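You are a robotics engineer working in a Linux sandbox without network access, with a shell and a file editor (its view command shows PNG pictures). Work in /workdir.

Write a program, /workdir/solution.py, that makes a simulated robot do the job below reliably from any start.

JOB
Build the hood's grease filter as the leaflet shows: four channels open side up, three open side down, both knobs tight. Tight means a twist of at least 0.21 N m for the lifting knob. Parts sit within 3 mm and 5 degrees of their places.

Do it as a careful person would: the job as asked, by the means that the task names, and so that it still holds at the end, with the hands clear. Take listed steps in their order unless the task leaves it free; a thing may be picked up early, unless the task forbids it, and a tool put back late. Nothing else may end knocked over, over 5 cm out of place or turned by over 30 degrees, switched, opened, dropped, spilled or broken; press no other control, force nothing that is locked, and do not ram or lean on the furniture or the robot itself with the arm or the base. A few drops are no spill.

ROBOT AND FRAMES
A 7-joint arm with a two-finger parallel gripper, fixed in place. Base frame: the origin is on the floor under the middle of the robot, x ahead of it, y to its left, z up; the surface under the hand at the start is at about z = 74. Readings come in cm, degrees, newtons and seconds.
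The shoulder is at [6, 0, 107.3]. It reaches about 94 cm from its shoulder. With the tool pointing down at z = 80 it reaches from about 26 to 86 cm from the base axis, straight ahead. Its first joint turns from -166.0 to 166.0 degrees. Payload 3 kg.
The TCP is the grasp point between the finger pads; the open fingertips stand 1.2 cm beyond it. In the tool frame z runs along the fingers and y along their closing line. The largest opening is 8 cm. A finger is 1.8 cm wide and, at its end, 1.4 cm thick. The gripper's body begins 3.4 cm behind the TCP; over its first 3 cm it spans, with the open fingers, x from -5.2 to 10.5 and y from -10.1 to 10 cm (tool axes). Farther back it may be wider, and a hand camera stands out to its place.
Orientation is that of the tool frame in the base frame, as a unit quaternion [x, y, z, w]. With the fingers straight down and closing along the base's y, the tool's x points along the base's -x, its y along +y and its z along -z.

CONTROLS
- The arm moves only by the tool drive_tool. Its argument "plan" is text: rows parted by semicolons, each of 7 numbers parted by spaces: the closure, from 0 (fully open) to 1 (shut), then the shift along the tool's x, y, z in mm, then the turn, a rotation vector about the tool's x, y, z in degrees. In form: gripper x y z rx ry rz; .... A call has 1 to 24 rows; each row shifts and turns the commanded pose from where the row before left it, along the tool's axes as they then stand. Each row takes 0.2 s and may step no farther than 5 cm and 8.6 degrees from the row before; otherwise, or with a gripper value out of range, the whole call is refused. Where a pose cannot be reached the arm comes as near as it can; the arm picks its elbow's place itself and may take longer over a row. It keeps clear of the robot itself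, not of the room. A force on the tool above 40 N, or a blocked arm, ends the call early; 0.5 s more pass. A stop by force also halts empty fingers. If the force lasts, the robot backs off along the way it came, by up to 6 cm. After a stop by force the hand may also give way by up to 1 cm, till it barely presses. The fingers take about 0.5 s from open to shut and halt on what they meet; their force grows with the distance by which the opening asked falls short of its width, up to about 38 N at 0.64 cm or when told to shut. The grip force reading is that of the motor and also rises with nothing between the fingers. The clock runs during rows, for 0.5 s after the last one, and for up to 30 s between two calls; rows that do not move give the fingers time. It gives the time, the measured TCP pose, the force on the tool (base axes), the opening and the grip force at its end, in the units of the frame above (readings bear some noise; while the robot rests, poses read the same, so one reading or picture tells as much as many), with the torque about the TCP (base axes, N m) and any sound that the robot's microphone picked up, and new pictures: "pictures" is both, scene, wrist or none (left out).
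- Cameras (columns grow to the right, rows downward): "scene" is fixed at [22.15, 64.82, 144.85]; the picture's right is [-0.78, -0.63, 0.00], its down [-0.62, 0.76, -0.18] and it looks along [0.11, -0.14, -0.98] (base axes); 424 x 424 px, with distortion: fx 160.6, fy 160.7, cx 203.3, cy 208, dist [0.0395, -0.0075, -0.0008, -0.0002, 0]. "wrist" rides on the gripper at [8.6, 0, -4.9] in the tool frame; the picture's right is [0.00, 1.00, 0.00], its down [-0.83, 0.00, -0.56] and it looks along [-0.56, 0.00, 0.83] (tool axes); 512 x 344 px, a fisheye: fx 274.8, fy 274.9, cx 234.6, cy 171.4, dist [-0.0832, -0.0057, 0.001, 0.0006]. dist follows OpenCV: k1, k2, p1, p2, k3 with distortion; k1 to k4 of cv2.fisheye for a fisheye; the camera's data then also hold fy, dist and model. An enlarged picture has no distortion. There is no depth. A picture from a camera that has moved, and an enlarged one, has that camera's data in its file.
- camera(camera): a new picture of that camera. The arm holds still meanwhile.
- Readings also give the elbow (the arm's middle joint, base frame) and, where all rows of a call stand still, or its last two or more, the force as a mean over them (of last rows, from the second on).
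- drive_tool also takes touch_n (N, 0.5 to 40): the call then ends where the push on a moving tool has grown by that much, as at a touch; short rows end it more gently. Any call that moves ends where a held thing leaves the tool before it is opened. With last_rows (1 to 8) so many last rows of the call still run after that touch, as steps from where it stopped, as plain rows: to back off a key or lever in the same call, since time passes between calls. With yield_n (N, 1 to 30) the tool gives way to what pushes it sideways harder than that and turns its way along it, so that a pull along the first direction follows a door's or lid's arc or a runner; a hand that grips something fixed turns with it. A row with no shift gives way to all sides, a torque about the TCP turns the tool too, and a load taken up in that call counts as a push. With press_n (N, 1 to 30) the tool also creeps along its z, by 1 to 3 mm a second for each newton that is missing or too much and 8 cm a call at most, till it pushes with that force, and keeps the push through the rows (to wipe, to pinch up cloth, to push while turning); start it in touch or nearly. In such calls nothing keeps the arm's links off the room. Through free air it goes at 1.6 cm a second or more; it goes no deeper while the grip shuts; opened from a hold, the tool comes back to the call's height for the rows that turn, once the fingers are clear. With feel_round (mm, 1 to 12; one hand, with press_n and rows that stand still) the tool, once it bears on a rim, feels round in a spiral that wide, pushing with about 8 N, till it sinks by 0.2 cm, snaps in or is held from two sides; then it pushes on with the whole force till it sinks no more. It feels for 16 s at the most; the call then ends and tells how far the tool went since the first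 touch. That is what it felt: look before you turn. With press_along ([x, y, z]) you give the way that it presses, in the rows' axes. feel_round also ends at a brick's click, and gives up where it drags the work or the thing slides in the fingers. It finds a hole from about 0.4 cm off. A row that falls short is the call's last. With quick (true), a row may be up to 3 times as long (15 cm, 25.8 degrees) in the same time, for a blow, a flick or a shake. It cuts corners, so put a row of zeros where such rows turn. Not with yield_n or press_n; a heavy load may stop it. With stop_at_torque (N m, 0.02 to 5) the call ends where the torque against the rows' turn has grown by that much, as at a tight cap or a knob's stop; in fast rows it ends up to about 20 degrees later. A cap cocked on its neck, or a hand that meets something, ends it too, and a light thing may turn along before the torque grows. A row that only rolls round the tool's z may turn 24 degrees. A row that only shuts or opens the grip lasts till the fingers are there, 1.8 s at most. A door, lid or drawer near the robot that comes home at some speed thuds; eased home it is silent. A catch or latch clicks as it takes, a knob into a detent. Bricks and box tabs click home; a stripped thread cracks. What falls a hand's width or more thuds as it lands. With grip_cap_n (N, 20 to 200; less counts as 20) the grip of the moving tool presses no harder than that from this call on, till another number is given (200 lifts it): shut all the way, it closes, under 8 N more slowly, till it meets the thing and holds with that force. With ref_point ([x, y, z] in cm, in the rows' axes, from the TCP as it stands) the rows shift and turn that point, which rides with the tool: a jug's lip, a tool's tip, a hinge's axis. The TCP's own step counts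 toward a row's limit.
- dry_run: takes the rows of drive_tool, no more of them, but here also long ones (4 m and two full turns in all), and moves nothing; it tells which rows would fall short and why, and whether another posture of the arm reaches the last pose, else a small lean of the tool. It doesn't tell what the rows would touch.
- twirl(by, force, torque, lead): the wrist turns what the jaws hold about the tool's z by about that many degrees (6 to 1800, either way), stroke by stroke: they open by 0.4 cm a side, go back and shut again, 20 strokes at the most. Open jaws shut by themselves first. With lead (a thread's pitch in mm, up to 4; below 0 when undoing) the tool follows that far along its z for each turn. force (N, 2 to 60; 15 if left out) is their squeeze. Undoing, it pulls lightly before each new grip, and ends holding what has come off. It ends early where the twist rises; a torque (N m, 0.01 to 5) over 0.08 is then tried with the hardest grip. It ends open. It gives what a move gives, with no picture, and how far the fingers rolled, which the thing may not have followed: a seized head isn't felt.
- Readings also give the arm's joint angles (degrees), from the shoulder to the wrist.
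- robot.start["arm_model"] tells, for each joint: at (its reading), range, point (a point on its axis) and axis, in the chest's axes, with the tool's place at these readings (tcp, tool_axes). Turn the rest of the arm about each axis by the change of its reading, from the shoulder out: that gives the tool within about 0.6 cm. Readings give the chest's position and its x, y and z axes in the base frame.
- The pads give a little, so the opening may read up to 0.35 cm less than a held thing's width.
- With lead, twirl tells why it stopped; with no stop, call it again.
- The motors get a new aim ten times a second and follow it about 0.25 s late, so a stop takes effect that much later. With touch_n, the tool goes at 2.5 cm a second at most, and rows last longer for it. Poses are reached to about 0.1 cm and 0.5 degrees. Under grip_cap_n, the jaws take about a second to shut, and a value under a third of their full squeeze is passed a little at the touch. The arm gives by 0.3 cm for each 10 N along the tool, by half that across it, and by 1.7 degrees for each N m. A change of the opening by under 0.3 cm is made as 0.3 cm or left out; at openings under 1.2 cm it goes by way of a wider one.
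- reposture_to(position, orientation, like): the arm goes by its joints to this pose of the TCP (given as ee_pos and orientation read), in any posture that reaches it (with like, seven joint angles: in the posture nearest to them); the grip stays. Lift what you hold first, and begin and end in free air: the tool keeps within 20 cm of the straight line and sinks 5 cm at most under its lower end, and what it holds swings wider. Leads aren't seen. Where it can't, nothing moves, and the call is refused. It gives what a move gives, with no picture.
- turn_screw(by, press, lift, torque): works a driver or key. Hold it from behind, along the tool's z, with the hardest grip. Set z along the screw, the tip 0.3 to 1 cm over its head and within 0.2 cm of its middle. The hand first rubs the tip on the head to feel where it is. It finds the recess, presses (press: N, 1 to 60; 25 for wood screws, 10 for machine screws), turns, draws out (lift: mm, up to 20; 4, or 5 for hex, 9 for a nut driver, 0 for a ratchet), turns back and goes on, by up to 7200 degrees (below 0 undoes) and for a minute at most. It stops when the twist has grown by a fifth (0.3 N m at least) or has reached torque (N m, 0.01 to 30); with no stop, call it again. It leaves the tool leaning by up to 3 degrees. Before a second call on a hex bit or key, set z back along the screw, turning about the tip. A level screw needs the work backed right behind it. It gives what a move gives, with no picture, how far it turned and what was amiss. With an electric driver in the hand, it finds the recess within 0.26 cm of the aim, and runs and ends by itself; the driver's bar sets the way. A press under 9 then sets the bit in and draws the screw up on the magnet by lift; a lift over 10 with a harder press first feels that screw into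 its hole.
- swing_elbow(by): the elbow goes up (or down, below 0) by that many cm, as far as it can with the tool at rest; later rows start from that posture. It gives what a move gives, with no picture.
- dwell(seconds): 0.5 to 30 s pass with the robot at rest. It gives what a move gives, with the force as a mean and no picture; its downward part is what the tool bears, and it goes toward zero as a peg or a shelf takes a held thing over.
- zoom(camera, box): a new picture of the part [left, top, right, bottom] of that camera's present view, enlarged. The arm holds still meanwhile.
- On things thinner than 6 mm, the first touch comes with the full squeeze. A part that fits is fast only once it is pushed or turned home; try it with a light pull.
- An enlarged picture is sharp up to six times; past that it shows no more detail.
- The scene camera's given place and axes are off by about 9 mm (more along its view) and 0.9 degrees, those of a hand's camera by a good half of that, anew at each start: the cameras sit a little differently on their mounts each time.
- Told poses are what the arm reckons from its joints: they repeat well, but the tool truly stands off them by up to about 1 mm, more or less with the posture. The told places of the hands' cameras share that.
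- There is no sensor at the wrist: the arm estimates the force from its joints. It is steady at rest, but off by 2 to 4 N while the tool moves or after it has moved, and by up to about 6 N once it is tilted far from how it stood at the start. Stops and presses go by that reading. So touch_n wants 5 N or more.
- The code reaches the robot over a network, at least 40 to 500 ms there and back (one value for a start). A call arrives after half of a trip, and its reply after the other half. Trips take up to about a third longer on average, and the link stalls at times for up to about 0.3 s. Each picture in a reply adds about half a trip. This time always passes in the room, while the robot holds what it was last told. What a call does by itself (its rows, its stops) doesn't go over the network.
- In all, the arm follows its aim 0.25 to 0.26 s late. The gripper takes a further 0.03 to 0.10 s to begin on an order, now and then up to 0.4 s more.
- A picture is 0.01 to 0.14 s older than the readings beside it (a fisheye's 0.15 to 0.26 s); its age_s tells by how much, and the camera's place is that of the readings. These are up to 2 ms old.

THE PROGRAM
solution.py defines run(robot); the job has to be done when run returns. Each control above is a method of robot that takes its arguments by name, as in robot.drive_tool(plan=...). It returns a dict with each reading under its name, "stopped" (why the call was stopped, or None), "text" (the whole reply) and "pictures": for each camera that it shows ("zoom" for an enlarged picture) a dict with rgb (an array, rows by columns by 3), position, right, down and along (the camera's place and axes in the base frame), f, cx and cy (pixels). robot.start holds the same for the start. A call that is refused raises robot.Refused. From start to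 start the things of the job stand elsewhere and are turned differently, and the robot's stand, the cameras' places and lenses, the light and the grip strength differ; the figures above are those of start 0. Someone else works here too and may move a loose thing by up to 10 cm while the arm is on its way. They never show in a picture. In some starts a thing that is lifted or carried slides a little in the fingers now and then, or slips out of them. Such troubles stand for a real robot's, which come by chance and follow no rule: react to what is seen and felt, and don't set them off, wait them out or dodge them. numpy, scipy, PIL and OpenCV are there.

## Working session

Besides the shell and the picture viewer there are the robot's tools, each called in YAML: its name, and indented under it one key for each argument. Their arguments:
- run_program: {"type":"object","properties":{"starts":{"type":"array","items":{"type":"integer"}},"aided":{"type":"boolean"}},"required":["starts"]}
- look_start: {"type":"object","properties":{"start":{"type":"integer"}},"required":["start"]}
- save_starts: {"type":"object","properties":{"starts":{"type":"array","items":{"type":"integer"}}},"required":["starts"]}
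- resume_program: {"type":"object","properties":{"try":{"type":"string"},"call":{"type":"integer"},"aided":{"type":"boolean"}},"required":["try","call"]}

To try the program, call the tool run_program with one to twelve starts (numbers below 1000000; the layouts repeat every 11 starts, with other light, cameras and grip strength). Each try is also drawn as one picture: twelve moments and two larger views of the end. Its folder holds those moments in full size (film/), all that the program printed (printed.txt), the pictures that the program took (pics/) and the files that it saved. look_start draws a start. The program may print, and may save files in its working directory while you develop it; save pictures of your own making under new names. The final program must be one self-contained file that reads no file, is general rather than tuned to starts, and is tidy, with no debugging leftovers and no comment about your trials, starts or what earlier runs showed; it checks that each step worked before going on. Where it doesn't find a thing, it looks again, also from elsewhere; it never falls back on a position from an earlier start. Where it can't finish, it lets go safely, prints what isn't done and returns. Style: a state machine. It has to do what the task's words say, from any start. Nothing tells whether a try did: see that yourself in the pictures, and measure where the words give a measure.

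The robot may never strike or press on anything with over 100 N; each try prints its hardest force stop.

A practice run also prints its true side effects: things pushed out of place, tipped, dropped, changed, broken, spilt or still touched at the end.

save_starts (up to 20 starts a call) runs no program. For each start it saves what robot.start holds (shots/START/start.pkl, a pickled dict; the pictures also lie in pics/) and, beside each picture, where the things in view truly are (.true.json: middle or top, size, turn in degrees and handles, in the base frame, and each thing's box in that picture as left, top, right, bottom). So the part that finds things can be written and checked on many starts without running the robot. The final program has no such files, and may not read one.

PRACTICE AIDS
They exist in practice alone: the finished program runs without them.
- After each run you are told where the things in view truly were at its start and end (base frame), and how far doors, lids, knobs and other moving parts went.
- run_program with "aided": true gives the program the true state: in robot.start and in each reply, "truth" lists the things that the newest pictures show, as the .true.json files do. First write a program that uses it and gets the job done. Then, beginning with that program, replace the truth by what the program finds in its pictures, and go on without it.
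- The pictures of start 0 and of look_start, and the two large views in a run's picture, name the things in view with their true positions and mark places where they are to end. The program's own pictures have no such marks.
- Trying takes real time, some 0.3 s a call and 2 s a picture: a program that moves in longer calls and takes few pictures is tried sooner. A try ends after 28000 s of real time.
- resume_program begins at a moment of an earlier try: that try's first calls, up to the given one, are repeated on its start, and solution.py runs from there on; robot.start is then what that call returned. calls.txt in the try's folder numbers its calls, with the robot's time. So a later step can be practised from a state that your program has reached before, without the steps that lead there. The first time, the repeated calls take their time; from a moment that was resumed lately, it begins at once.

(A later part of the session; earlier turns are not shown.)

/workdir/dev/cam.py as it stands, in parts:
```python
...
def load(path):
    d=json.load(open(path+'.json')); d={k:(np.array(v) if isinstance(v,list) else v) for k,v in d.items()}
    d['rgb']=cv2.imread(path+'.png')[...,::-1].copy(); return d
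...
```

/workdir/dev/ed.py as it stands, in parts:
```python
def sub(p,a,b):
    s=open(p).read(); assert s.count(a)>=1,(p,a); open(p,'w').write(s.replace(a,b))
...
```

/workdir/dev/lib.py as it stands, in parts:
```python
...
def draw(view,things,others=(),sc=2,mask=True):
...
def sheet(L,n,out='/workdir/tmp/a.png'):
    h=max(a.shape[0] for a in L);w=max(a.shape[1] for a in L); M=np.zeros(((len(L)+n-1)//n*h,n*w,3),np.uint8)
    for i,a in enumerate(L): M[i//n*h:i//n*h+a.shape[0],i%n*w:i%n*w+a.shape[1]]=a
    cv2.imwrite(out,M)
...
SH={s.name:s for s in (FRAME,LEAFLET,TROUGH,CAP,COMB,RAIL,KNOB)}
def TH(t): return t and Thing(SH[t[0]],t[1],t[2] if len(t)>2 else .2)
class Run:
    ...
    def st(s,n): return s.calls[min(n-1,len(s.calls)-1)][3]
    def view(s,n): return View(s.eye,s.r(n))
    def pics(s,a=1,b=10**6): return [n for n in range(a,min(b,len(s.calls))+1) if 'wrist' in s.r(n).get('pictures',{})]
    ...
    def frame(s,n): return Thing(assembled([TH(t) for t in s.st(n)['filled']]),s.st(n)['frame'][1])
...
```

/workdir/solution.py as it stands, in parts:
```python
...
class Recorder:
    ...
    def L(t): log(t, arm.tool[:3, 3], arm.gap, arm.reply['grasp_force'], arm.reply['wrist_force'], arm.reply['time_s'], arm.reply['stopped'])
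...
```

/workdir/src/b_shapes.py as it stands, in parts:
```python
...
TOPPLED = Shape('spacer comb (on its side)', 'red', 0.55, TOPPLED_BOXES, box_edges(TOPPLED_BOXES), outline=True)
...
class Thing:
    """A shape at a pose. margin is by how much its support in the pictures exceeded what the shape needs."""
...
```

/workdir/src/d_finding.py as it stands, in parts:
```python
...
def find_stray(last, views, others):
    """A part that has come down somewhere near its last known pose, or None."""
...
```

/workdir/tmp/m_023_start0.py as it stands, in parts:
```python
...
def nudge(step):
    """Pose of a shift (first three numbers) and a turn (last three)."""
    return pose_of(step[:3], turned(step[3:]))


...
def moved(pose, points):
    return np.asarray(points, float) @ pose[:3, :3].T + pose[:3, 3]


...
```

```bash
cd /workdir && cat src/g_job.py
```

```text
# ---------------------------------------------------------------- the job

State = enum.Enum('State', 'FIND_FRAME CALIBRATE SURVEY CHOOSE DRAW_OUT PICK CARRY INSERT TIGHTEN VERIFY RETAKE '
                           'PUT_DOWN FINISH END')
PATIENCE = 12
CALIBRATION_STANCES = ((180, 19, 4.5, 9), (180, 19, 4.5, -9), (135, 11, 1, 0), (90, 19, 4.5, 0), (225, 11, 1, 0),
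                       (270, 19, 4.5, 9), (270, 19, 4.5, -9), (315, 11, 1, 0), (360, 19, 4.5, 0))

SEARCH_STANCES = ((90, 19, 4.5, 0), (180, 19, 4.5, 9), (180, 19, 4.5, -9), (270, 19, 4.5, 9), (270, 19, 4.5, -9),
                  (360, 19, 4.5, 0))


class Job:
    """The state machine. Each state is the method of that name, and returns the state that comes next."""

    def __init__(self, robot):
        self.arm = Arm(robot)
        self.bench = Bench(self.arm.eye)
        self.views = []  # of the last sweep
        self.plan = None
        self.held = None  # the part in the fingers, posed in the tool's frame
        self.released = None  # where the tool was when it last let go
        self.setbacks = 0  # since a part was last seated
        self.attempts = 0  # to seat the part since it was picked up
        self.searches = 0  # in vain, for the part that is due

    def run(self, state=State.FIND_FRAME):
        while state is not State.END:
            log('==', state.name, len(self.bench.filled)) #D
            try:
                state = getattr(self, state.name.lower())()
            except self.arm.robot.Refused as refusal:
                print(f'A move was refused: {refusal}')
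                log('REFUSED', refusal) #D
                self.arm.aim, self.setbacks = self.arm.tool, self.setbacks + 4
                state = State.END if state is State.FINISH else State.SURVEY if self.bench.loose else State.FIND_FRAME
            if self.setbacks > PATIENCE and state is not State.END:
                state = State.FINISH

    def setback(self, what, state):
        """Lifts the hand clear after something went wrong; returns the state to go on with."""
        pass #D
        print(what) #F
        log('SETBACK', what) #D
        self.setbacks += 1
        self.rise(look=False)
        return state

    # ------------------------------------------------------------ moves and looks that the states share

    def travel(self, goal, opening=None, look=True):
        """Goes over the things to the pose; returns whether it got there."""
        arm = self.arm
        poses = Room(self.bench.things()).route(arm.aim, goal, max(arm.gap, opening or 0), self.held)
        if poses is None: log('NO ROUTE', stance(goal)) #D
        return poses is not None and arm.follow(poses, opening, look=look)

    def rise(self, look=True):
        if self.arm.aim[2, 3] < CRUISE - 0.1:
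            self.arm.go(raised(self.arm.aim, 1.5), step=0.25, rest=0)
            self.arm.go(cruising(self.arm.aim), look=look)

    def look(self):
        """A view of the room, without what the held part covers."""
        view = self.arm.look()
        if self.held:
            view.hide(self.in_hand())
        return view

    def sweep(self, azimuths, distance=36):
        """Views from high up, along an arc round the robot."""
        poses = [tool_at(np.r_[SHOULDER[:2] + distance * direction(degrees)[:2], TABLE + 29, 180, 0, 0])
                 for degrees in np.clip(azimuths, -150, 150)]
        return [self.look() for pose in poses if self.travel(pose, None if self.held else 8.0)]

    def circle(self, place, stances):
        """Views of a place on the table from those of the stances (twist, height, shift x, y) that have room."""
        room = Room(self.bench.things())
        poses = [tool_at(np.r_[place[:2], TABLE + height, twist, 0, 0]) @ level(x, y, 0, 0)
                 for twist, height, x, y in stances]
        return [self.look() for pose in poses if room.ease(pose, 8.0) > 0 and self.travel(pose, 8.0)]

    def holding(self):
        return abs(self.arm.gap - HANDLING[self.held.shape].width) < 0.12

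    def in_hand(self):
        return Thing(self.held.shape, self.arm.tool @ self.held.pose)

    def measure_held(self):
        view = self.arm.look()
        part = in_fingers(self.in_hand(), view)
        log('held', (inverse(self.plan.grip), inverse(view.tool) @ part.pose), support(part, [view])) #D
        self.held = Thing(part.shape, inverse(view.tool) @ part.pose)

    def take(self, part):
        """Shuts the fingers on the part and lifts it; returns the state to go on with."""
        arm = self.arm
        self.held = Thing(part.shape, inverse(arm.tool) @ part.pose)
        arm.grip(0.0)
        log('gripped', arm.gap, arm.reply['grasp_force'], (inverse(self.plan.grip), self.held.pose)) #D
        if not self.holding():
            self.held = None
            arm.grip(HANDLING[part.shape].gap)
            return self.setback(f'The fingers missed the {part.shape.name}.', State.SURVEY)
        self.rise()
        if not self.holding():
            return self.lost()
        self.measure_held()
        return State.CARRY if self.plan.seat else State.PUT_DOWN

    def lost(self):
        name, self.held = self.held.shape.name, None
        log('LOST', self.arm.tool, inverse(self.bench.frame.pose) @ self.arm.tool, self.arm.reply['stopped']) #D
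        self.arm.look() #D
        return self.setback(f'The {name} slipped out of the fingers.', State.SURVEY)

    def let_go(self):
        self.released, gap, self.held = self.arm.aim, HANDLING[self.held.shape].gap, None
        self.arm.grip(gap)

    def look_again(self, part):
        """Updates a loose part from the present view; returns it, or None if it isn't there."""
        bench = self.bench
        seen = identify(part, [self.look()], bench.things(part), 2.5, 1.5, 9, loyalty=0.1)
        log('again', seen.shape.name, (part.pose, seen.pose), seen.margin) #D
        bench.loose.remove(part)
        if seen.margin <= 0:
            bench.blanks.append(part.place)
            return None
        bench.loose.append(seen)
        return seen

    def seat_pose(self):
        """Where the part of the plan is to go."""
        return self.bench.frame.pose @ self.plan.seat.pose @ level(0, 0, 0, self.plan.turn)

    # ------------------------------------------------------------ the states

    def find_frame(self):
        """Looks round for the frame, and for the leaflet that stands behind it."""
        bench, start, self.views = self.bench, tool_pose(self.arm.robot.start)[:3, 3], []
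        for offsets in ((-25, 0, 25), (50, 75, -50, -75)):
            self.views += self.sweep(azimuth(start) + np.array(offsets) + 5 * self.setbacks)
            bench.frame = find_frame(self.views, Thing(FRAME, pose_of(start)))
            bench.leaflet = bench.frame and find_leaflet(self.views, bench.frame)
            if bench.leaflet:
                return State.CALIBRATE
        return self.setback('The frame or the leaflet is not in sight.', State.FIND_FRAME)

    def calibrate(self):
        """Looks at the frame from all sides, to learn how the camera sits on the hand."""
        eye, bench = self.arm.eye, self.bench
        views = self.circle(bench.frame.place, CALIBRATION_STANCES)
        frame = calibrate(bench.frame, views + nearest(self.views, bench.frame.place, 3))
        log('calibrated', frame and frame.pose, len(views), (eye.told, eye.mount), frame and [support(frame, [v]) for v in views]) #D
        if not frame:
            eye.mount = eye.told
            return self.setback('The views of the frame disagree.', State.FIND_FRAME)
        bench.frame = frame
        return State.SURVEY

    def survey(self):
        """Looks over the table for the frame, the leaflet and the loose parts; from elsewhere after a vain search."""
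        bench = self.bench
        distance, shift, width = ((36, 0, 50), (46, 8, 60), (34, -8, 75))[self.searches % 3]
        self.views = self.sweep(azimuth(bench.frame.place) + shift + span(-width, width, 25), distance)
        if support(bench.frame, nearest(self.views, bench.frame.place, 2) or [self.look()]) < 0.45:
            log('FRAME MOVED', support(bench.frame, nearest(self.views, bench.frame.place, 2))) #D
            frame = find_frame(self.views, bench.frame)
            if not frame:
                self.searches += 1
                return self.setback('The frame is not in sight.', State.SURVEY)
            bench.frame = refine(frame, nearest(self.views, frame.place, 3))
        if self.held:
            return State.CARRY if self.plan.seat and self.attempts < 3 else State.PUT_DOWN
        bench.leaflet = find_leaflet(self.views, bench.frame) or bench.leaflet
        bench.loose = find_parts(self.views, [bench.frame, bench.leaflet])
        log('parts', support(bench.frame, nearest(self.views, bench.frame.place, 2)), *[f'{p.shape.name[-5:]}{p.place[:2].round(1)}{p.margin:.2f}' for p in bench.loose]) #D
        bench.widen()
        return State.CHOOSE

    def choose(self):
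        """Picks the next part in the leaflet's order, and the way to take it."""
        bench = self.bench
        if not bench.open_seats():
            return State.FINISH
        if not bench.due_parts():
            self.searches, bench.blanks = self.searches + 1, []
            return self.setback(f'No {bench.open_seats()[0].shape.name} is in sight.', State.SURVEY)
        self.arm.tidy_elbow()
        self.plan, self.attempts = bench.best_plan(), 0
        return State.PICK if self.plan else State.DRAW_OUT

    def draw_out(self):
        """Presses a fingertip on a part that can't be taken where it lies, and draws it to where it can."""
        arm, bench = self.arm, self.bench
        for part in bench.due_parts():
            if draw := bench.best_draw(part):
                break
        else:
            self.searches += 1
            return self.setback('No part that is due can be reached.', State.SURVEY)
        tool, shifts = draw
        log('draw', part.shape.name, stance(tool), len(shifts), shifts[-1][:3, 3]) #D
        if not self.travel(cruising(tool), 0.0):
            return self.setback(f'The way to the {part.shape.name} is blocked.', State.SURVEY)
        seen = self.look_again(part)
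        if not seen:
            return self.setback(f'The {part.shape.name} is not where it was.', State.SURVEY)
        tool = level(*(seen.place - part.place), 0) @ tool
        if not arm.lower(arm.aim[2, 3] - tool[2, 3] - 2, step=0.4):
            arm.settle(raised(tool, 2), 0.15)
            arm.lower(2.6, step=0.25)
        log('pressed', arm.tool[2, 3] - tool[2, 3], arm.reply['wrist_force']) #D
        if abs(arm.tool[2, 3] - tool[2, 3]) > 0.5:
            return self.setback(f'The fingertip did not come down on the {part.shape.name}.', State.SURVEY)
        arm.follow([shift @ arm.aim for shift in shifts], step=0.6, press_n=7, press_along=list(-UP @ arm.tool[:3, :3]))
        log('drawn', arm.tool[2, 3] - tool[2, 3], arm.reply['wrist_force'], arm.reply['stopped']) #D
        arm.aim, seen.pose = arm.tool, shifts[-1] @ seen.pose
        self.setbacks += 0.5
        self.rise()
        if not self.look_again(seen):
            return self.setback(f'The {part.shape.name} did not follow the finger.', State.SURVEY)
        return State.CHOOSE

    def pick(self):
        """Comes down on the part, looking at it from two heights, and takes it."""
        arm, bench, plan = self.arm, self.bench, self.plan
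        part, shape, gap = plan.part, plan.part.shape, HANDLING[plan.part.shape].gap
        spin = level(0, 0, 0, plan.spin)
        if not self.travel(cruising(part.pose @ spin @ plan.grip), gap):
            return self.setback(f'The way to the {shape.name} is blocked.', State.SURVEY)
        for height in (3.5, 0):
            part = self.look_again(part)
            if not part:
                return self.setback(f'The {shape.name} is not where it was.', State.SURVEY)
            tool = part.pose @ spin @ plan.grip
            if (part.shape is not shape or abs(turn_of(inverse(plan.part.pose) @ part.pose)[2]) > 20
                    or Room(bench.things(part)).ease(tool, gap) < -0.1):
                return self.setback(f'The {shape.name} lies otherwise than it seemed.', State.CHOOSE)
            arm.settle(raised(tool, arm.aim[2, 3] - tool[2, 3]), 0.15 if height else 0.06)
            touched = arm.lower(arm.aim[2, 3] - tool[2, 3] - height, step=0.4 if height else 0.25, look=height > 0)
            if touched and arm.tool[2, 3] > tool[2, 3] + 0.25:
                return self.setback(f'The fingers met something over the {shape.name}.', State.SURVEY)
        bench.loose.remove(part)
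        return self.take(Thing(shape, part.pose @ spin))

    def carry(self):
        """Brings the part over its seat, and there looks at it and at the frame together."""
        bench, how, views = self.bench, HANDLING[self.held.shape], []
        tool = cruising(self.seat_pose() @ self.plan.grip)
        if spare_reach(self.seat_pose() @ self.plan.grip) < -0.2 or self.attempts >= 3:
            return State.PUT_DOWN
        for shifts in (how.sights, [(0, 0)]):
            for x, y in () if views else shifts:
                arrived = self.travel(tool @ level(x, y, 0, 0))
                if not self.holding():
                    return self.lost()
                if arrived:
                    self.measure_held()
                    views.append(self.look())
        self.attempts += 1
        if not views:
            return self.setback('The way to the frame is blocked.', State.SURVEY)
        frame = refine(bench.frame, views, loose=(0.3, 0.3, 0, 0, 0, 1))
        log('frame', (bench.frame.pose, frame.pose), [support(frame, [view]) for view in views]) #D
        if support(frame, views) < 0.45:
            return self.setback('The frame is not where it was.', State.SURVEY)
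        bench.frame = frame
        return State.INSERT

    def insert(self):
        """Lets the part down into its seat, feeling for it if the part comes to rest on a rim."""
        arm, shape = self.arm, self.held.shape
        tool = self.seat_pose() @ inverse(self.held.pose)
        depth = HANDLING[shape].entry - self.plan.seat.place[2]
        home = tool[2, 3] + 0.5 * (shape is KNOB)
        arm.go(cruising(tool), rest=0)
        if self.holding() and not arm.lower(CRUISE - tool[2, 3] - depth, step=0.4):
            arm.settle(raised(tool, depth), 0.045, shape.size[0])
            arm.lower(depth + 0.9, step=0.2)
        log('inserted', shape.name, self.plan.seat.place, arm.tool[2, 3] - home, (tool, arm.tool), arm.reply['wrist_force']) #D
        for _ in range(2):
            if self.holding() and arm.tool[2, 3] - home > (0.55 if self.attempts == 1 else 0.3):
                arm.feel()
                log('FELT', arm.tool[2, 3] - home, (tool, arm.tool)) #D
        if not self.holding():
            return self.lost()
        if not -0.5 < arm.tool[2, 3] - home < 0.3:
            self.arm.look() #D
            return self.setback(f'The {shape.name} did not go in.', State.CARRY)
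        if shape is KNOB:
            return State.TIGHTEN
        self.let_go()
        return State.VERIFY

    def tighten(self):
        """Screws the knob down, one stroke of the wrist at a time, until the twist is reached twice running."""
        arm, self.held, stops = self.arm, None, 0
        self.released = self.bench.stroke_start(np.r_[arm.tool[:2, 3], (self.seat_pose() @ self.plan.grip)[2, 3]])
        for _ in range(24):
            stop = arm.twirl(np.clip(stance(arm.aim)[3] - 90, 10, STROKE))
            stops = stops + 1 if 'torque' in stop else 0
            if stops == 2:
                return State.VERIFY
            if (stop and not stops) or arm.gap < HANDLING[KNOB].gap - 0.3:
                break
            if not (arm.roll(stance(arm.aim)[3] - stance(self.released)[3])
                    and arm.go(self.released, step=0.3, rest=1, touch_n=10)):
                break
        arm.grip(HANDLING[KNOB].gap)
        return self.setback('The knob does not get tight.', State.RETAKE)

    def verify(self):
        """Looks whether the part that was let go sits in its seat."""
        bench, shape, target = self.bench, self.plan.seat.shape, self.seat_pose()
        self.rise()
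        views = [self.look()]
        play = (0.1, 0.1, 0.3, 0, 0, 0) if shape is KNOB else (0.2, 0.3, 0.3, 3, 2, 2)
        part = refine(Thing(shape, target), views, [bench.frame], play, (0.4, 0.2, 0.1))
        near_half = np.outer([0, 0.5], [shape.size[0], 0, 0])
        off = np.linalg.norm(moved(part.pose, near_half) - moved(target, near_half), axis=1).max()
        log('verify', (target, part.pose), off, support(part, views, [bench.frame])) #D
        if off > 0.6 or support(part, views, [bench.frame]) < 0.35:
            return self.setback(f'The {shape.name} does not sit in its seat.', State.RETAKE)
        bench.fill(self.plan.seat)
        self.setbacks = self.searches = 0
        return State.CHOOSE

    def retake(self):
        """Takes the part again where it was let go."""
        arm, shape = self.arm, self.plan.seat.shape
        arm.settle(cruising(self.released), 0.06)
        if arm.lower(CRUISE - self.released[2, 3], step=0.25) and arm.tool[2, 3] > self.released[2, 3] + 1:
            return self.setback(f'The fingers met something over the {shape.name}.', State.SURVEY)
        if shape is KNOB:
            return State.TIGHTEN
        return self.take(Thing(shape, self.seat_pose()))

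    def put_down(self):
        """Lays the held part on a free place of the table, from which it can be taken afresh."""
        arm, bench = self.arm, self.bench
        part = bench.parking(self.held, arm.tool[:3, 3]) or Thing(self.held.shape, self.plan.part.pose)
        tool = part.pose @ inverse(self.held.pose)
        log('park', part.pose) #D
        if self.travel(cruising(tool), look=False) and not arm.lower(CRUISE - tool[2, 3] - 2, step=0.4):
            arm.lower(2.9, step=0.2)
        if not self.holding():
            return self.lost()
        bench.loose.append(Thing(part.shape, part.pose, 0.1))
        if arm.tool[2, 3] - tool[2, 3] > 0.6:
            return self.setback(f'The place for the {part.shape.name} is not free.', State.PUT_DOWN)
        self.let_go()
        self.rise(look=False)
        self.setbacks += 0.5
        return State.CHOOSE

    def finish(self):
        """Lays down what is still held, takes the hand clear, and tells what isn't done."""
        arm, bench = self.arm, self.bench
        for _ in range(3):
            if self.held:
                self.put_down()
        if self.held:
            arm.lower(arm.aim[2, 3] - TABLE, step=0.25)
            self.let_go()
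        self.rise(look=False)
        if bench.frame:
            self.travel(tool_at(np.r_[bench.frame.place + 19 * UP, 180, 0, 0]) @ level(6, 0, 0, 0), 8.0)
        missing = [seat.shape.name for step in STEPS for seat in step if seat not in bench.filled]
        print('Not fitted: ' + ', '.join(missing) if missing else 'The filter is built and both knobs are tight.')
        return State.END


def run(robot):
    robot = Recorder(robot) #D
    try: #D
        Job(robot).run() #D
    finally: #D
        robot.save() #D
    return #D
    Job(robot).run()
```

```bash
cd /workdir && cat build.sh dev/lib.py dev/rec.py dev/ed.py dev/mk.py dev/drops.py dev/replay.py dev/t6.py; ls runs | tail -40; df -h . | tail -1
```

```text
#!/bin/bash
# ./build.sh dev|final
cd /workdir
if [ "$1" = final ]; then cat src/[a-x]_*.py | grep -v "#D$" | sed "s/ #F$//" > solution.py; else cat src/[a-x]_*.py dev/rec.py | grep -v "#F$" > solution.py; fi
python3 -m pyflakes solution.py 2>/dev/null; python3 -c "import solution" && wc -l solution.py
import glob,pickle,sys,time,os
import numpy as np
np.set_printoptions(suppress=True,linewidth=200,precision=3)
for f in sorted(glob.glob('/workdir/src/[a-x]_*.py')): exec(compile(open(f).read(),f,'exec'))
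def data(n): return pickle.load(open(sorted(glob.glob(f'/workdir/runs/*_start{n}/data.pkl'))[-1],'rb'))
def draw(view,things,others=(),sc=2,mask=True):
    im=view.rgb.copy()
    if mask: im[...,2]+=60*(1-view.clear)
    im=cv2.resize(np.clip(im,0,255).astype(np.uint8)[...,::-1],None,fx=sc,fy=sc,interpolation=cv2.INTER_CUBIC)
    for t in things:
        _,px,n,_=view.edges(t,[o for o in others if o is not t])
        ag=view.agreement(t.shape.colour,px[:,None]+n[:,None]*np.array([-1.,0,1])[:,None],n[:,None]).max(1) if len(px) else []
        for (u,v),a in zip((px+.5)*sc-.5,ag): cv2.circle(im,(int(round(u)),int(round(v))),1,(0,255,0) if a>.4 else (255,0,255),-1)
    return im
def sheet(L,n,out='/workdir/tmp/a.png'):
    h=max(a.shape[0] for a in L);w=max(a.shape[1] for a in L); M=np.zeros(((len(L)+n-1)//n*h,n*w,3),np.uint8)
    for i,a in enumerate(L): M[i//n*h:i//n*h+a.shape[0],i%n*w:i%n*w+a.shape[1]]=a
    cv2.imwrite(out,M)
def show(p): return np.r_[p[:3,3],turn_of(p)].round(2)
SH={s.name:s for s in (FRAME,LEAFLET,TROUGH,CAP,COMB,RAIL,KNOB)}
def TH(t): return t and Thing(SH[t[0]],t[1],t[2] if len(t)>2 else .2)
class Run:
    def __init__(s,name):
        s.dir=sorted(glob.glob(f'/workdir/runs/{name}*'))[-1]; s.start,s.calls=pickle.load(open(s.dir+'/data.pkl','rb')); s.eye=Eye(s.start); s.eye.mount=[c for c in s.calls if c[3]][-1][3]['mount'] if any(c[3] for c in s.calls) else s.eye.told
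    def r(s,n): return s.calls[n-1][2]
    def st(s,n): return s.calls[min(n-1,len(s.calls)-1)][3]
    def view(s,n): return View(s.eye,s.r(n))
    def pics(s,a=1,b=10**6): return [n for n in range(a,min(b,len(s.calls))+1) if 'wrist' in s.r(n).get('pictures',{})]
    def held(s,n,k=0):
        h=TH(s.st(n+k)['held']); return h and Thing(h.shape,tool_pose(s.r(n))@h.pose)
    def frame(s,n): return Thing(assembled([TH(t) for t in s.st(n)['filled']]),s.st(n)['frame'][1])
    def raw(s,n,sc=1):
        im=cv2.resize(s.r(n)['pictures']['wrist']['rgb'][...,::-1],None,fx=sc,fy=sc,interpolation=cv2.INTER_CUBIC); cv2.putText(im,'%d %s'%(n,s.st(n)['state'][1] if s.st(n) else ''),(4,16),0,.55,(0,255,255),1); return im
def log(*a): pass

import pickle, time, traceback
LOG = []; CALLS = []
def fmt(v):
    if isinstance(v, tuple) and len(v) == 2 and all(getattr(a, 'shape', None) == (4, 4) for a in v): return 'd' + fmt(inverse(v[0]) @ v[1])
    if getattr(v, 'shape', None) == (4, 4): return fmt(np.r_[v[:3, 3], turn_of(v)])
    if isinstance(v, (np.ndarray, list)): return '[' + ' '.join('%.2f' % a for a in np.ravel(v)) + ']'
    if isinstance(v, (float, np.floating)): return '%.2f' % v
    return str(v)
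def log(*a): LOG.append('%d ' % len(CALLS) + ' '.join(map(fmt, a)))
class Recorder:
    def __init__(s, robot): s.r = robot; s.start = robot.start; s.Refused = robot.Refused; s.t0 = time.time()
    def __getattr__(s, name):
        def call(**k):
            import sys
            f = sys._getframe(1); job = None; names = []
            while f:
                if isinstance(f.f_locals.get('self'), Job): job = f.f_locals['self']; names.append(f.f_code.co_name)
                f = f.f_back
            r = getattr(s.r, name)(**k); b = job.bench if job else None
            T = lambda t: t and (t.shape.name, t.pose.copy(), t.margin)
            st = job and dict(state=names[::-1], mount=job.arm.eye.mount, frame=T(b.frame), leaflet=T(b.leaflet), loose=[T(t) for t in b.loose], filled=[T(t) for t in b.filled], held=T(job.held),
                              plan=job.plan and (T(job.plan.part), job.plan.grip, T(job.plan.seat), job.plan.turn, job.plan.spin), outline=b.outline)
            CALLS.append((name, k, r, st))
            if r.get('stopped') and 'as much as was asked' not in r['stopped'] and 'torque asked' not in r['stopped']: log('STOP', name, r['stopped'][:150])
            if 'sound' in r['text'] or 'heard' in r['text']: log('SOUND', [l for l in r['text'].split('\n') if 'sound' in l or 'heard' in l][0])
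            if 'out of reach' in r['text'] and name != 'swing_elbow': log('REACH', [l for l in r['text'].split('\n') if 'out of reach' in l][0])
            return r
        return call
    def save(s):
        log('real time', time.time() - s.t0, 'robot time', CALLS[-1][2].get('time_s') if CALLS else 0, traceback.format_exc())
        open('log.txt', 'w').write('\n'.join(LOG) + '\n'); pickle.dump((s.start, CALLS), open('data.pkl', 'wb'))
def sub(p,a,b):
    s=open(p).read(); assert s.count(a)>=1,(p,a); open(p,'w').write(s.replace(a,b))
def between(p,a,b,new):
    s=open(p).read(); i=s.index(a); j=s.index(b,i) if b else len(s); open(p,'w').write(s[:i]+new+s[j:])
G,B,C,D,P,A,J=['/workdir/src/%s.py'%n for n in 'a_geometry b_shapes c_vision d_finding e_planning f_arm g_job'.split()]
# python3 dev/mk.py RUN CALL snippet : solution.py that restores the job's state after that call and runs the snippet (job, arm, bench)
exec(open('/workdir/dev/lib.py').read())
R=Run(sys.argv[1]); n=int(sys.argv[2]); st=R.st(n+1)
def lit(v):
    if isinstance(v,np.ndarray): return 'np.array(%r)'%v.tolist()
    if isinstance(v,dict): return '{'+','.join('%r:%s'%(k,lit(a)) for k,a in v.items())+'}'
    if isinstance(v,(list,tuple)): return '['+','.join(map(lit,v))+']'
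    return repr(float(v)) if isinstance(v,np.floating) else repr(v)
snip=sys.argv[3]; snip=open(snip).read() if os.path.exists(snip) else snip
os.system('cd /workdir; ./build.sh dev >/dev/null')
op=R.calls[n-1][1].get('plan'); op=8*(1-float(op.split(';')[-1].split()[0])) if op else R.r(n)['finger_gap']
open('/workdir/solution.py','a').write('''
ST=%s; TOLD=%s; OPENING=%r
def run(robot):
    SH={s.name:s for s in (FRAME,LEAFLET,TROUGH,CAP,COMB,RAIL,KNOB)}; TH=lambda t: t and Thing(SH[t[0]],t[1],t[2] if len(t)>2 else .2)
    seat=lambda t: t and [s for step in STEPS for s in step if s.shape.name==t[0] and np.allclose(s.pose,t[1])][0]
    def init(s,r): s.told=TOLD; s.mount=ST['mount']
    Eye.__init__=init
    robot=Recorder(robot); robot.start.setdefault('pictures',{}); self=job=Job(robot); arm=job.arm; bench=job.bench; arm.opening=OPENING
    bench.frame,bench.leaflet,bench.loose,bench.filled,job.held=TH(ST['frame']),TH(ST['leaflet']),[TH(t) for t in ST['loose']],[seat(t) for t in ST['filled']],TH(ST['held']); bench.widen()
    bench.frame=Thing(assembled(bench.filled),bench.frame.pose)
    if ST.get('outline') is not None: bench.outline=ST['outline'].astype(np.float32)
    if p:=ST['plan']:
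        part=TH(p[0]); part=min([q for q in bench.loose if np.linalg.norm(q.place-part.place)<1]+[part],key=lambda q:q is part)
        job.plan=Plan(part,p[4] if len(p)>4 else 0,p[1],seat(p[2]),p[3])
    try:
%s
    finally: robot.save()
'''%(lit(st),lit(R.eye.told),op,'\n'.join('        '+l for l in snip.split('\n'))))
print(st['state'],len(st['filled']),st['held'] and st['held'][0],R.r(n)['ee_pos'])

STARTS = [[17.21, 34.51], [49.15, 23.81], [48.96, 4.88], [44.02, 20.44], [39.18, 30.61], [35.17, 42.38], [43.77, 33.97], [13.79, 41.61], [45.15, 19.34], [37.45, -3.16], [41.76, 15.33]]
class Dropper(Job):
    def drop(self, pose):
        shape = self.held.shape
        if pose is not None: self.travel(cruising(pose @ inverse(self.held.pose)), look=False)
        at = self.in_hand(); self.held = None
        self.arm.grip(HANDLING[shape].gap + 1.5); a = len(CALLS)
        self.arm.go(raised(self.arm.aim, 3))
        views = self.circle(at.place, SEARCH_STANCES)
        T = [t for c in CALLS[a:] for t in c[2].get('truth', []) if t['name'].split()[-1] in shape.name or 'channel' in t['name'] and 'channel' in shape.name]
        t = min(T, key=lambda t: np.linalg.norm(t['centre'][:2] - at.place[:2]) - 5 * (t['tilt'] > 3), default=None)
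        log('DROP', shape.name, a, len(CALLS), at.pose, str(t))
        seen = identify(Thing(shape, level(*(t['centre'][:2] if t else at.place[:2]), TABLE, heading(at.pose[:, 0]))), views[1:4], self.bench.things(), 2, 2, 30)
        if seen.margin > 0 and t and t['tilt'] < 3 and t['foot_top_z'][0] < 74.2: self.bench.loose.append(seen)
        elif t: self.bench.loose.append(Thing(Shape('x', 'metal', 0, [box(-shape.size[0] / 2, shape.size[0] / 2, -2.5, 2.5, 0, min(6, t['foot_top_z'][1] - 74))], shape.edges), level(*t['centre'][:2], TABLE, t['yaw'] + 90 * (t['size'][1] > t['size'][0])), -1))
    def insert(self):
        if len(self.bench.filled) < self.stage: return Job.insert(self)
        self.drop(self.seat_pose() @ level(*self.rng.uniform(-2.5, 2.5, 2), 0, self.rng.uniform(-8, 8)))
        return State.END
    def fetch(self, shape):
        bench = self.bench; seatings = [(0, g, None, 0) for g in grips(shape, bench.eye)]
        options = [o for p in bench.loose if p.shape is shape and p.margin > .05 and not np.abs(moved(inverse(bench.frame.pose), p.place)[:2]).max() < 13 for o in bench.plans(p, Room(bench.things(p)), seatings, 0.2)]
        if not options: return False
        self.plan = options[self.rng.integers(len(options))][1]
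        self.arm.tidy_elbow(); self.pick()
        return bool(self.held)
def run(robot):
    robot = Recorder(robot); job = Dropper(robot); bench = job.bench
    k = int(np.argmin([np.linalg.norm(np.array(s) - robot.start['ee_pos'][:2]) for s in STARTS])); job.rng = rng = np.random.default_rng(k)
    job.stage = [None, None, None, 0, 2, 4, 5, 6, 8, 9, 11][k]
    try:
        if job.stage is None:
            job.find_frame(); job.calibrate(); job.survey()
            todo = [COMB, KNOB] * 4 + [RAIL, TROUGH, CAP, TROUGH]
        else:
            job.run(); todo = {0: [TROUGH, COMB, CAP], 2: [CAP, RAIL, KNOB], 4: [RAIL, CAP, KNOB], 5: [CAP, RAIL], 6: [CAP, KNOB], 8: [RAIL, KNOB], 9: [KNOB], 11: [KNOB]}[job.stage]
        for i, shape in enumerate(todo):
            if not job.fetch(shape): log('none', shape.name); continue
            here, pose = job.in_hand().pose, None
            if job.stage is not None or i >= 8:
                others = [p for p in bench.loose if p.shape in (TROUGH, CAP, RAIL) and 38 < radius(p.place) < 62]
                if others and shape is not KNOB and (job.stage is None or i != 1):
                    o = others[rng.integers(len(others))]; dy = wrapped(heading(o.pose[:, 0]) - heading(here[:, 0]), 180)
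                    pose = level(*moved(o.pose, [rng.uniform(-4, 4), rng.choice([-1, 1]) * rng.uniform(2, 4), 0]), heading(here[:, 0]) + dy + rng.choice([0, 1]) * rng.uniform(-40, 40))
                else: pose = level(*moved(bench.frame.pose, [rng.uniform(-12, 12), rng.uniform(-12, 12), 0]), heading(here[:, 0]) + rng.uniform(-30, 30))
                if Room(bench.things()).ease(cruising(pose @ inverse(job.held.pose)), 4) < 0.5: pose = None
            job.drop(pose)
    finally:
        robot.save()
# python3 dev/replay.py RUNDIR : re-runs that try's solution.py on its recorded replies, to rebuild data.pkl with states
import sys,os,pickle
d=os.path.abspath(sys.argv[1]); os.chdir(d); start,calls=pickle.load(open('data.pkl','rb'))
src=open('solution.py').read().replace("type(f.f_locals.get('self')).__name__ == 'Job'","isinstance(f.f_locals.get('self'), Job)").replace("open('log.txt', 'w')","open('log2.txt', 'w')").replace("open('data.pkl', 'wb')","open('data2.pkl', 'wb')")
class Fake:
    class Refused(Exception): pass
    def __init__(s): s.start=start; s.n=0
    def __getattr__(s,name):
        def call(**k):
            c=calls[s.n]; s.n+=1; assert c[0]==name and len(c[1].get('plan','').split(';'))==len(k.get('plan','').split(';')),(s.n,name); return c[2]
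        return call
open('/workdir/tmp/m_%s.py'%os.path.basename(d),'w').write(src); sys.path.insert(0,'/workdir/tmp'); f=Fake()
__import__('m_'+os.path.basename(d)).run(f); print(d,f.n,len(calls))
if f.n==len(calls): os.rename('data2.pkl','data.pkl')
exec(open('/workdir/dev/t7.py').read())
class E: pass
def simulate(m,F,Lf,P):
    eye=E(); eye.mount=m; B=Bench(eye); B.frame,B.leaflet,B.loose=F,Lf,list(P); B.widen(); out=[]; ex=[]; drawn=list(P)
    at=[upright(*F.place[:2],CRUISE,azimuth(F.place)+180)]
    def go(goal,held=None,tag='NOROUTE'):
        goal=cruising(goal); r=Room(B.things()).route(at[0],goal,HANDLING[B.open_seats()[0].shape].gap,held)
        if r is None: out.append(tag)
        else: ex.extend(r); at[0]=goal
    while B.open_seats() and len(out)<40:
        pl=B.best_plan()
        if pl is None:
            for p in B.due_parts():
                d=B.best_draw(p); d=d and (d[0],d[1][-1])
                if d: break
            else: out.append('STUCK'); break
            out.append('[draw %s %.0f lean %.0f]'%(p.shape.name[-5:],np.linalg.norm(d[1][:3,3]),np.hypot(*stance(d[0])[4:]))); go(d[0])
            at[0]=d[1]@at[0]; q=Thing(p.shape,d[1]@p.pose,.3); B.loose=[q if a is p else a for a in B.loose]; drawn.append(q); continue
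        e=Room(B.things(pl.part)).ease(pl.part.pose@level(0,0,0,pl.spin)@pl.grip,HANDLING[pl.part.shape].gap)
        go(pl.part.pose@level(0,0,0,pl.spin)@pl.grip); B.loose.remove(pl.part); held=Thing(pl.part.shape,inverse(pl.grip))
        if pl.seat is None:
            q=B.parking(held,pl.part.place); out.append('[park]')
            if q is None: out.append('NOPARK'); break
            q.margin=.3; go(q.pose@pl.grip,held); B.loose.append(q); drawn.append(q); continue
        t=F.pose@pl.seat.pose@level(0,0,0,pl.turn)@pl.grip
        for x,y in HANDLING[pl.part.shape].sights: go(t@level(x,y,0,0),held,'nosight')
        go(t,held)
        out.append('%.1f'%e); B.fill(pl.seat)
    return out,plot([F,Lf]+drawn,'',ex)
if __name__=='__main__':
  L=[]
  for n in W:
    t0=time.time(); out,im=simulate(*world(n)); print(n,'%.0fs'%(time.time()-t0),*out); cv2.putText(im,str(n),(5,20),0,.7,(0,0,0)); L.append(im)
  sheet(L,3)
009_start18
009_start19
009_start21
010_start20
011_start20
012_start20
013_start12
013_start14
013_start15
013_start16
014_start20
015_start20
016_start22
016_start23
017_start20
018_start24
018_start25
018_start26
018_start27
018_start28
018_start29
018_start30
018_start31
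018_start32
019_start32
020_start32
021_start32
022_start32
023_start0
023_start1
023_start10
023_start2
023_start3
023_start4
023_start5
023_start6
023_start7
023_start8
023_start9
024_start5
/dev/vda        252G  4.0G   78G   5% /
```

```bash
cd /workdir && cat > dev/t12.py <<'EOF'
exec(open('/workdir/dev/lib.py').read())
cases=pickle.load(open('/workdir/tmp/cases.pkl','rb'))
SH[TOPPLED.name]=TOPPLED
RUNS={}
def case(i):
    s,name,a,b,hp,t=cases[i]
    if s not in RUNS: RUNS.clear(); RUNS[s]=Run('023_start%d/'%s if 0 else '023_start%d'%s if s!=1 else '023_start1/.')
    R=RUNS[s]; st=R.st(b)
    others=[R.frame(b),TH(st['leaflet'])]+[TH(q) for q in st['loose'] if q[0] in SH]
    return R,Thing(SH[name],nudge(hp)),[R.view(n) for n in R.pics(a+1,b)],others,t
if __name__=='__main__':
    idx=[int(a) for a in sys.argv[1:]] or range(len(cases)); L=[]
    for i in idx:
        R,last,views,others,t=case(i); t0=time.time()
        f=find_stray(last,views,others)
        c=f and moved(f.pose,[0,0,f.shape.size[2]/2])
        print(i,cases[i][0],last.shape.name[-8:],len(views),'%.0fs'%(time.time()-t0),f and (f.shape.name[-8:],round(f.margin,2),c.round(1),'tilt %.0f'%np.degrees(np.arccos(f.pose[2,2]))),'| truth',t and (t['centre'],t['tilt']),flush=True)
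        v=views[min(1,len(views)-1)]; im=draw(v,[f] if f else [],others,1,False); cv2.putText(im,str(i),(4,20),0,.7,(0,255,255),2); L.append(im)
    for k in range(0,len(L),12): sheet(L[k:k+12],3,'/workdir/tmp/s%d.png'%(k//12))
EOF
ls -d runs/023_start1*; python3 -c "
import pickle
c=pickle.load(open('tmp/cases.pkl','rb')); print(c[5])"; (timeout 560 python3 dev/t12.py > tmp/t12.out 2>&1 &) ; ./build.sh dev; sleep 100; cat tmp/t12.out
```

```text
runs/023_start1
runs/023_start10
(0, 'channel (open side up)', 123, 130, array([  49.49,   17.1 ,   82.31,   -0.31,    0.22, -168.79]), {'name': 'baffle channel', 'centre': [52.3, 14.7, 74.8], 'size': [4.0, 19.1, 1.6], 'yaw': 141.0, 'tilt': 180, 'foot_top_z': [74.0, 75.6]})
1487 solution.py
0 0 ing knob 6 4s ('ing knob', np.float64(0.17), array([64.5, 15.7, 74.9]), 'tilt 3') | truth ([64.6, 15.7, 74.9], 0)
1 0 ing knob 6 4s None | truth ([64.6, 15.7, 74.9], 0)
2 0 ing knob 6 4s None | truth ([64.5, 15.7, 74.9], 0)
3 0 ing knob 6 4s ('ing knob', np.float64(0.17), array([71.6,  8.4, 74.9]), 'tilt 2') | truth ([71.7, 8.4, 74.9], 0)
4 0 end rail 6 4s ('end rail', np.float64(0.39), array([60.2, 30.4, 74.5]), 'tilt 0') | truth ([60.2, 30.4, 74.4], 0)
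5 0 side up) 6 3s ('side up)', np.float64(0.26), array([49.5, 17.4, 76.5]), 'tilt 2') | truth ([52.3, 14.7, 74.8], 180)
Traceback (most recent call last):
  File "/workdir/dev/t12.py", line 14, in <module>
    R,last,views,others,t=case(i); t0=time.time()
                          ~~~~^^^
  File "/workdir/dev/t12.py", line 7, in case
    if s not in RUNS: RUNS.clear(); RUNS[s]=Run('023_start%d/'%s if 0 else '023_start%d'%s if s!=1 else '023_start1/.')
                                            ~~~^^^^^^^^^^^^^^^^^^^^^^^^^^^^^^^^^^^^^^^^^^^^^^^^^^^^^^^^^^^^^^^^^^^^^^^^
  File "<string>", line 24, in __init__
IndexError: list index out of range
```

```bash
cd /workdir && python3 - <<'EOF'
exec(open('dev/ed.py').read())
sub('dev/lib.py',"s.dir=sorted(glob.glob(f'/workdir/runs/{name}*'))[-1]","s.dir=(glob.glob(f'/workdir/runs/{name}') or sorted(glob.glob(f'/workdir/runs/{name}*')))[-1]")
sub('dev/t12.py',"Run('023_start%d/'%s if 0 else '023_start%d'%s if s!=1 else '023_start1/.')","Run('023_start%d'%s)")
sub('dev/t12.py',"round(f.margin,2)","'%.2f'%f.margin")
EOF
timeout 570 python3 dev/t12.py 2>&1 | tee tmp/t12.out
```

```text
0 0 ing knob 6 4s ('ing knob', '0.17', array([64.5, 15.7, 74.9]), 'tilt 3') | truth ([64.6, 15.7, 74.9], 0)
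1 0 ing knob 6 4s None | truth ([64.6, 15.7, 74.9], 0)
2 0 ing knob 6 4s None | truth ([64.5, 15.7, 74.9], 0)
3 0 ing knob 6 4s ('ing knob', '0.17', array([71.6,  8.4, 74.9]), 'tilt 2') | truth ([71.7, 8.4, 74.9], 0)
4 0 end rail 6 4s ('end rail', '0.39', array([60.2, 30.4, 74.5]), 'tilt 0') | truth ([60.2, 30.4, 74.4], 0)
5 0 side up) 6 3s ('side up)', '0.26', array([49.5, 17.4, 76.5]), 'tilt 2') | truth ([52.3, 14.7, 74.8], 180)
6 1 cer comb 5 6s ('cer comb', '0.31', array([22.7, 72.5, 74.9]), 'tilt 1') | truth ([22.7, 72.5, 74.8], 0)
7 1 ing knob 6 4s None | truth ([59.5, 6.4, 74.9], 0)
8 1 cer comb 5 6s ('cer comb', '0.32', array([22.7, 72.5, 75. ]), 'tilt 1') | truth ([22.7, 72.5, 74.8], 0)
9 1 ing knob 6 4s None | truth ([61.2, -3.2, 74.9], 0)
10 1 cer comb 5 6s ('cer comb', '0.32', array([22.8, 72.5, 74.9]), 'tilt 2') | truth ([22.8, 72.5, 74.8], 0)
11 1 ing knob 6 4s None | truth ([81.9, 41.2, 74.9], 0)
12 1 cer comb 5 6s ('cer comb', '0.32', array([22.8, 72.5, 74.9]), 'tilt 2') | truth ([22.8, 72.5, 74.8], 0)
13 1 end rail 4 3s ('end rail', '0.37', array([75.2, 33.4, 74.5]), 'tilt 0') | truth ([75.2, 33.4, 74.4], 0)
14 1 side up) 6 3s ('side up)', '0.35', array([23.2, 51.9, 75.8]), 'tilt 26') | truth ([23.2, 52.0, 75.7], 28)
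15 1 de down) 6 3s ('side up)', '0.20', array([22.8, 52.4, 75.5]), 'tilt 47') | truth ([20.8, 60.0, 75.9], 27)
16 1 side up) 6 3s ('de down)', '0.36', array([51.7, 22.2, 74.9]), 'tilt 1') | truth None
17 2 cer comb 5 6s ('cer comb', '0.29', array([60.5, 51.7, 74.9]), 'tilt 2') | truth ([60.5, 51.7, 74.8], 0)
18 2 ing knob 6 4s None | truth ([41.9, -27.7, 74.9], 0)
19 2 cer comb 5 6s ('cer comb', '0.28', array([60.6, 51.7, 74.9]), 'tilt 1') | truth ([60.5, 51.6, 74.8], 0)
20 2 ing knob 6 4s ('ing knob', '0.17', array([ 52. , -24. ,  74.9]), 'tilt 7') | truth ([52.0, -24.0, 74.9], 0)
21 2 cer comb 5 5s ('ts side)', '0.07', array([68.3, 57.4, 75.4]), 'tilt 19') | truth ([56.8, 51.1, 74.7], 90)
22 2 ing knob 6 4s ('ing knob', '0.17', array([ 41.9, -27.7,  74.9]), 'tilt 5') | truth ([41.9, -27.7, 74.9], 0)
23 2 ing knob 6 4s None | truth ([52.0, -24.0, 74.9], 0)
24 2 end rail 6 3s ('end rail', '0.30', array([41.4, 42.5, 76.1]), 'tilt 0') | truth ([41.4, 42.5, 76.0], 0)
25 2 side up) 6 3s ('side up)', '0.37', array([43.8, -8.7, 76.2]), 'tilt 13') | truth None
26 2 de down) 6 3s ('side up)', '-0.08', array([47.2, 40.1, 79.6]), 'tilt 46') | truth ([47.6, 43.3, 77.0], 151)
27 4 side up) 6 3s ('side up)', '0.22', array([31. , 33.9, 77.1]), 'tilt 13') | truth None
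28 4 de down) 6 3s ('de down)', '0.28', array([56.6, 24.4, 75.2]), 'tilt 10') | truth None
29 4 ing knob 6 3s ('ing knob', '-0.02', array([31.3, 42. , 75.4]), 'tilt 14') | truth None
30 5 cer comb 6 6s ('cer comb', '0.29', array([26.6, 35.3, 78. ]), 'tilt 6') | truth None
31 5 end rail 2 2s ('end rail', '0.33', array([73.7, 37.7, 74.6]), 'tilt 1') | truth None
32 5 de down) 6 3s ('de down)', '0.12', array([39.3, 33.9, 79.7]), 'tilt 21') | truth ([39.3, 34.0, 79.6], 156)
33 5 ing knob 5 3s None | truth ([35.3, 48.6, 79.0], 0)
34 6 cer comb 6 7s ('cer comb', '0.30', array([48.5, 15.2, 78.4]), 'tilt 41') | truth ([48.5, 15.1, 78.2], 49)
35 6 de down) 6 3s ('de down)', '0.17', array([ 46.2, -29.8,  75.5]), 'tilt 21') | truth ([46.1, -29.8, 75.6], 155)
36 6 end rail 5 3s ('end rail', '0.26', array([38.8, -0.9, 79. ]), 'tilt 12') | truth ([38.8, -1.0, 79.0], 13)
37 7 de down) 6 4s ('de down)', '0.13', array([30.9, 44. , 78.5]), 'tilt 15') | truth None
38 7 de down) 6 4s ('de down)', '0.31', array([ 4. , 55.2, 74.8]), 'tilt 2') | truth None
39 7 ing knob 6 4s None | truth None
40 8 de down) 6 3s ('de down)', '0.23', array([55.1, 10.7, 78.6]), 'tilt 16') | truth ([55.1, 10.7, 78.6], 161)
41 8 end rail 6 4s ('end rail', '0.30', array([ 61.7, -22.6,  75.2]), 'tilt 10') | truth ([61.8, -22.6, 75.1], 11)
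42 8 ing knob 5 3s ('ing knob', '-0.01', array([42. ,  7.2, 75.2]), 'tilt 10') | truth ([37.9, 8.2, 75.9], 25)
43 9 end rail 6 4s None | truth ([47.1, 12.9, 78.9], 14)
44 9 ing knob 6 4s None | truth ([55.4, 30.4, 79.0], 0)
45 10 ing knob 2 1s None | truth ([51.7, 49.1, 1.5], 90)
46 10 ing knob 5 2s None | truth ([23.1, 30.3, 79.9], 0)
```

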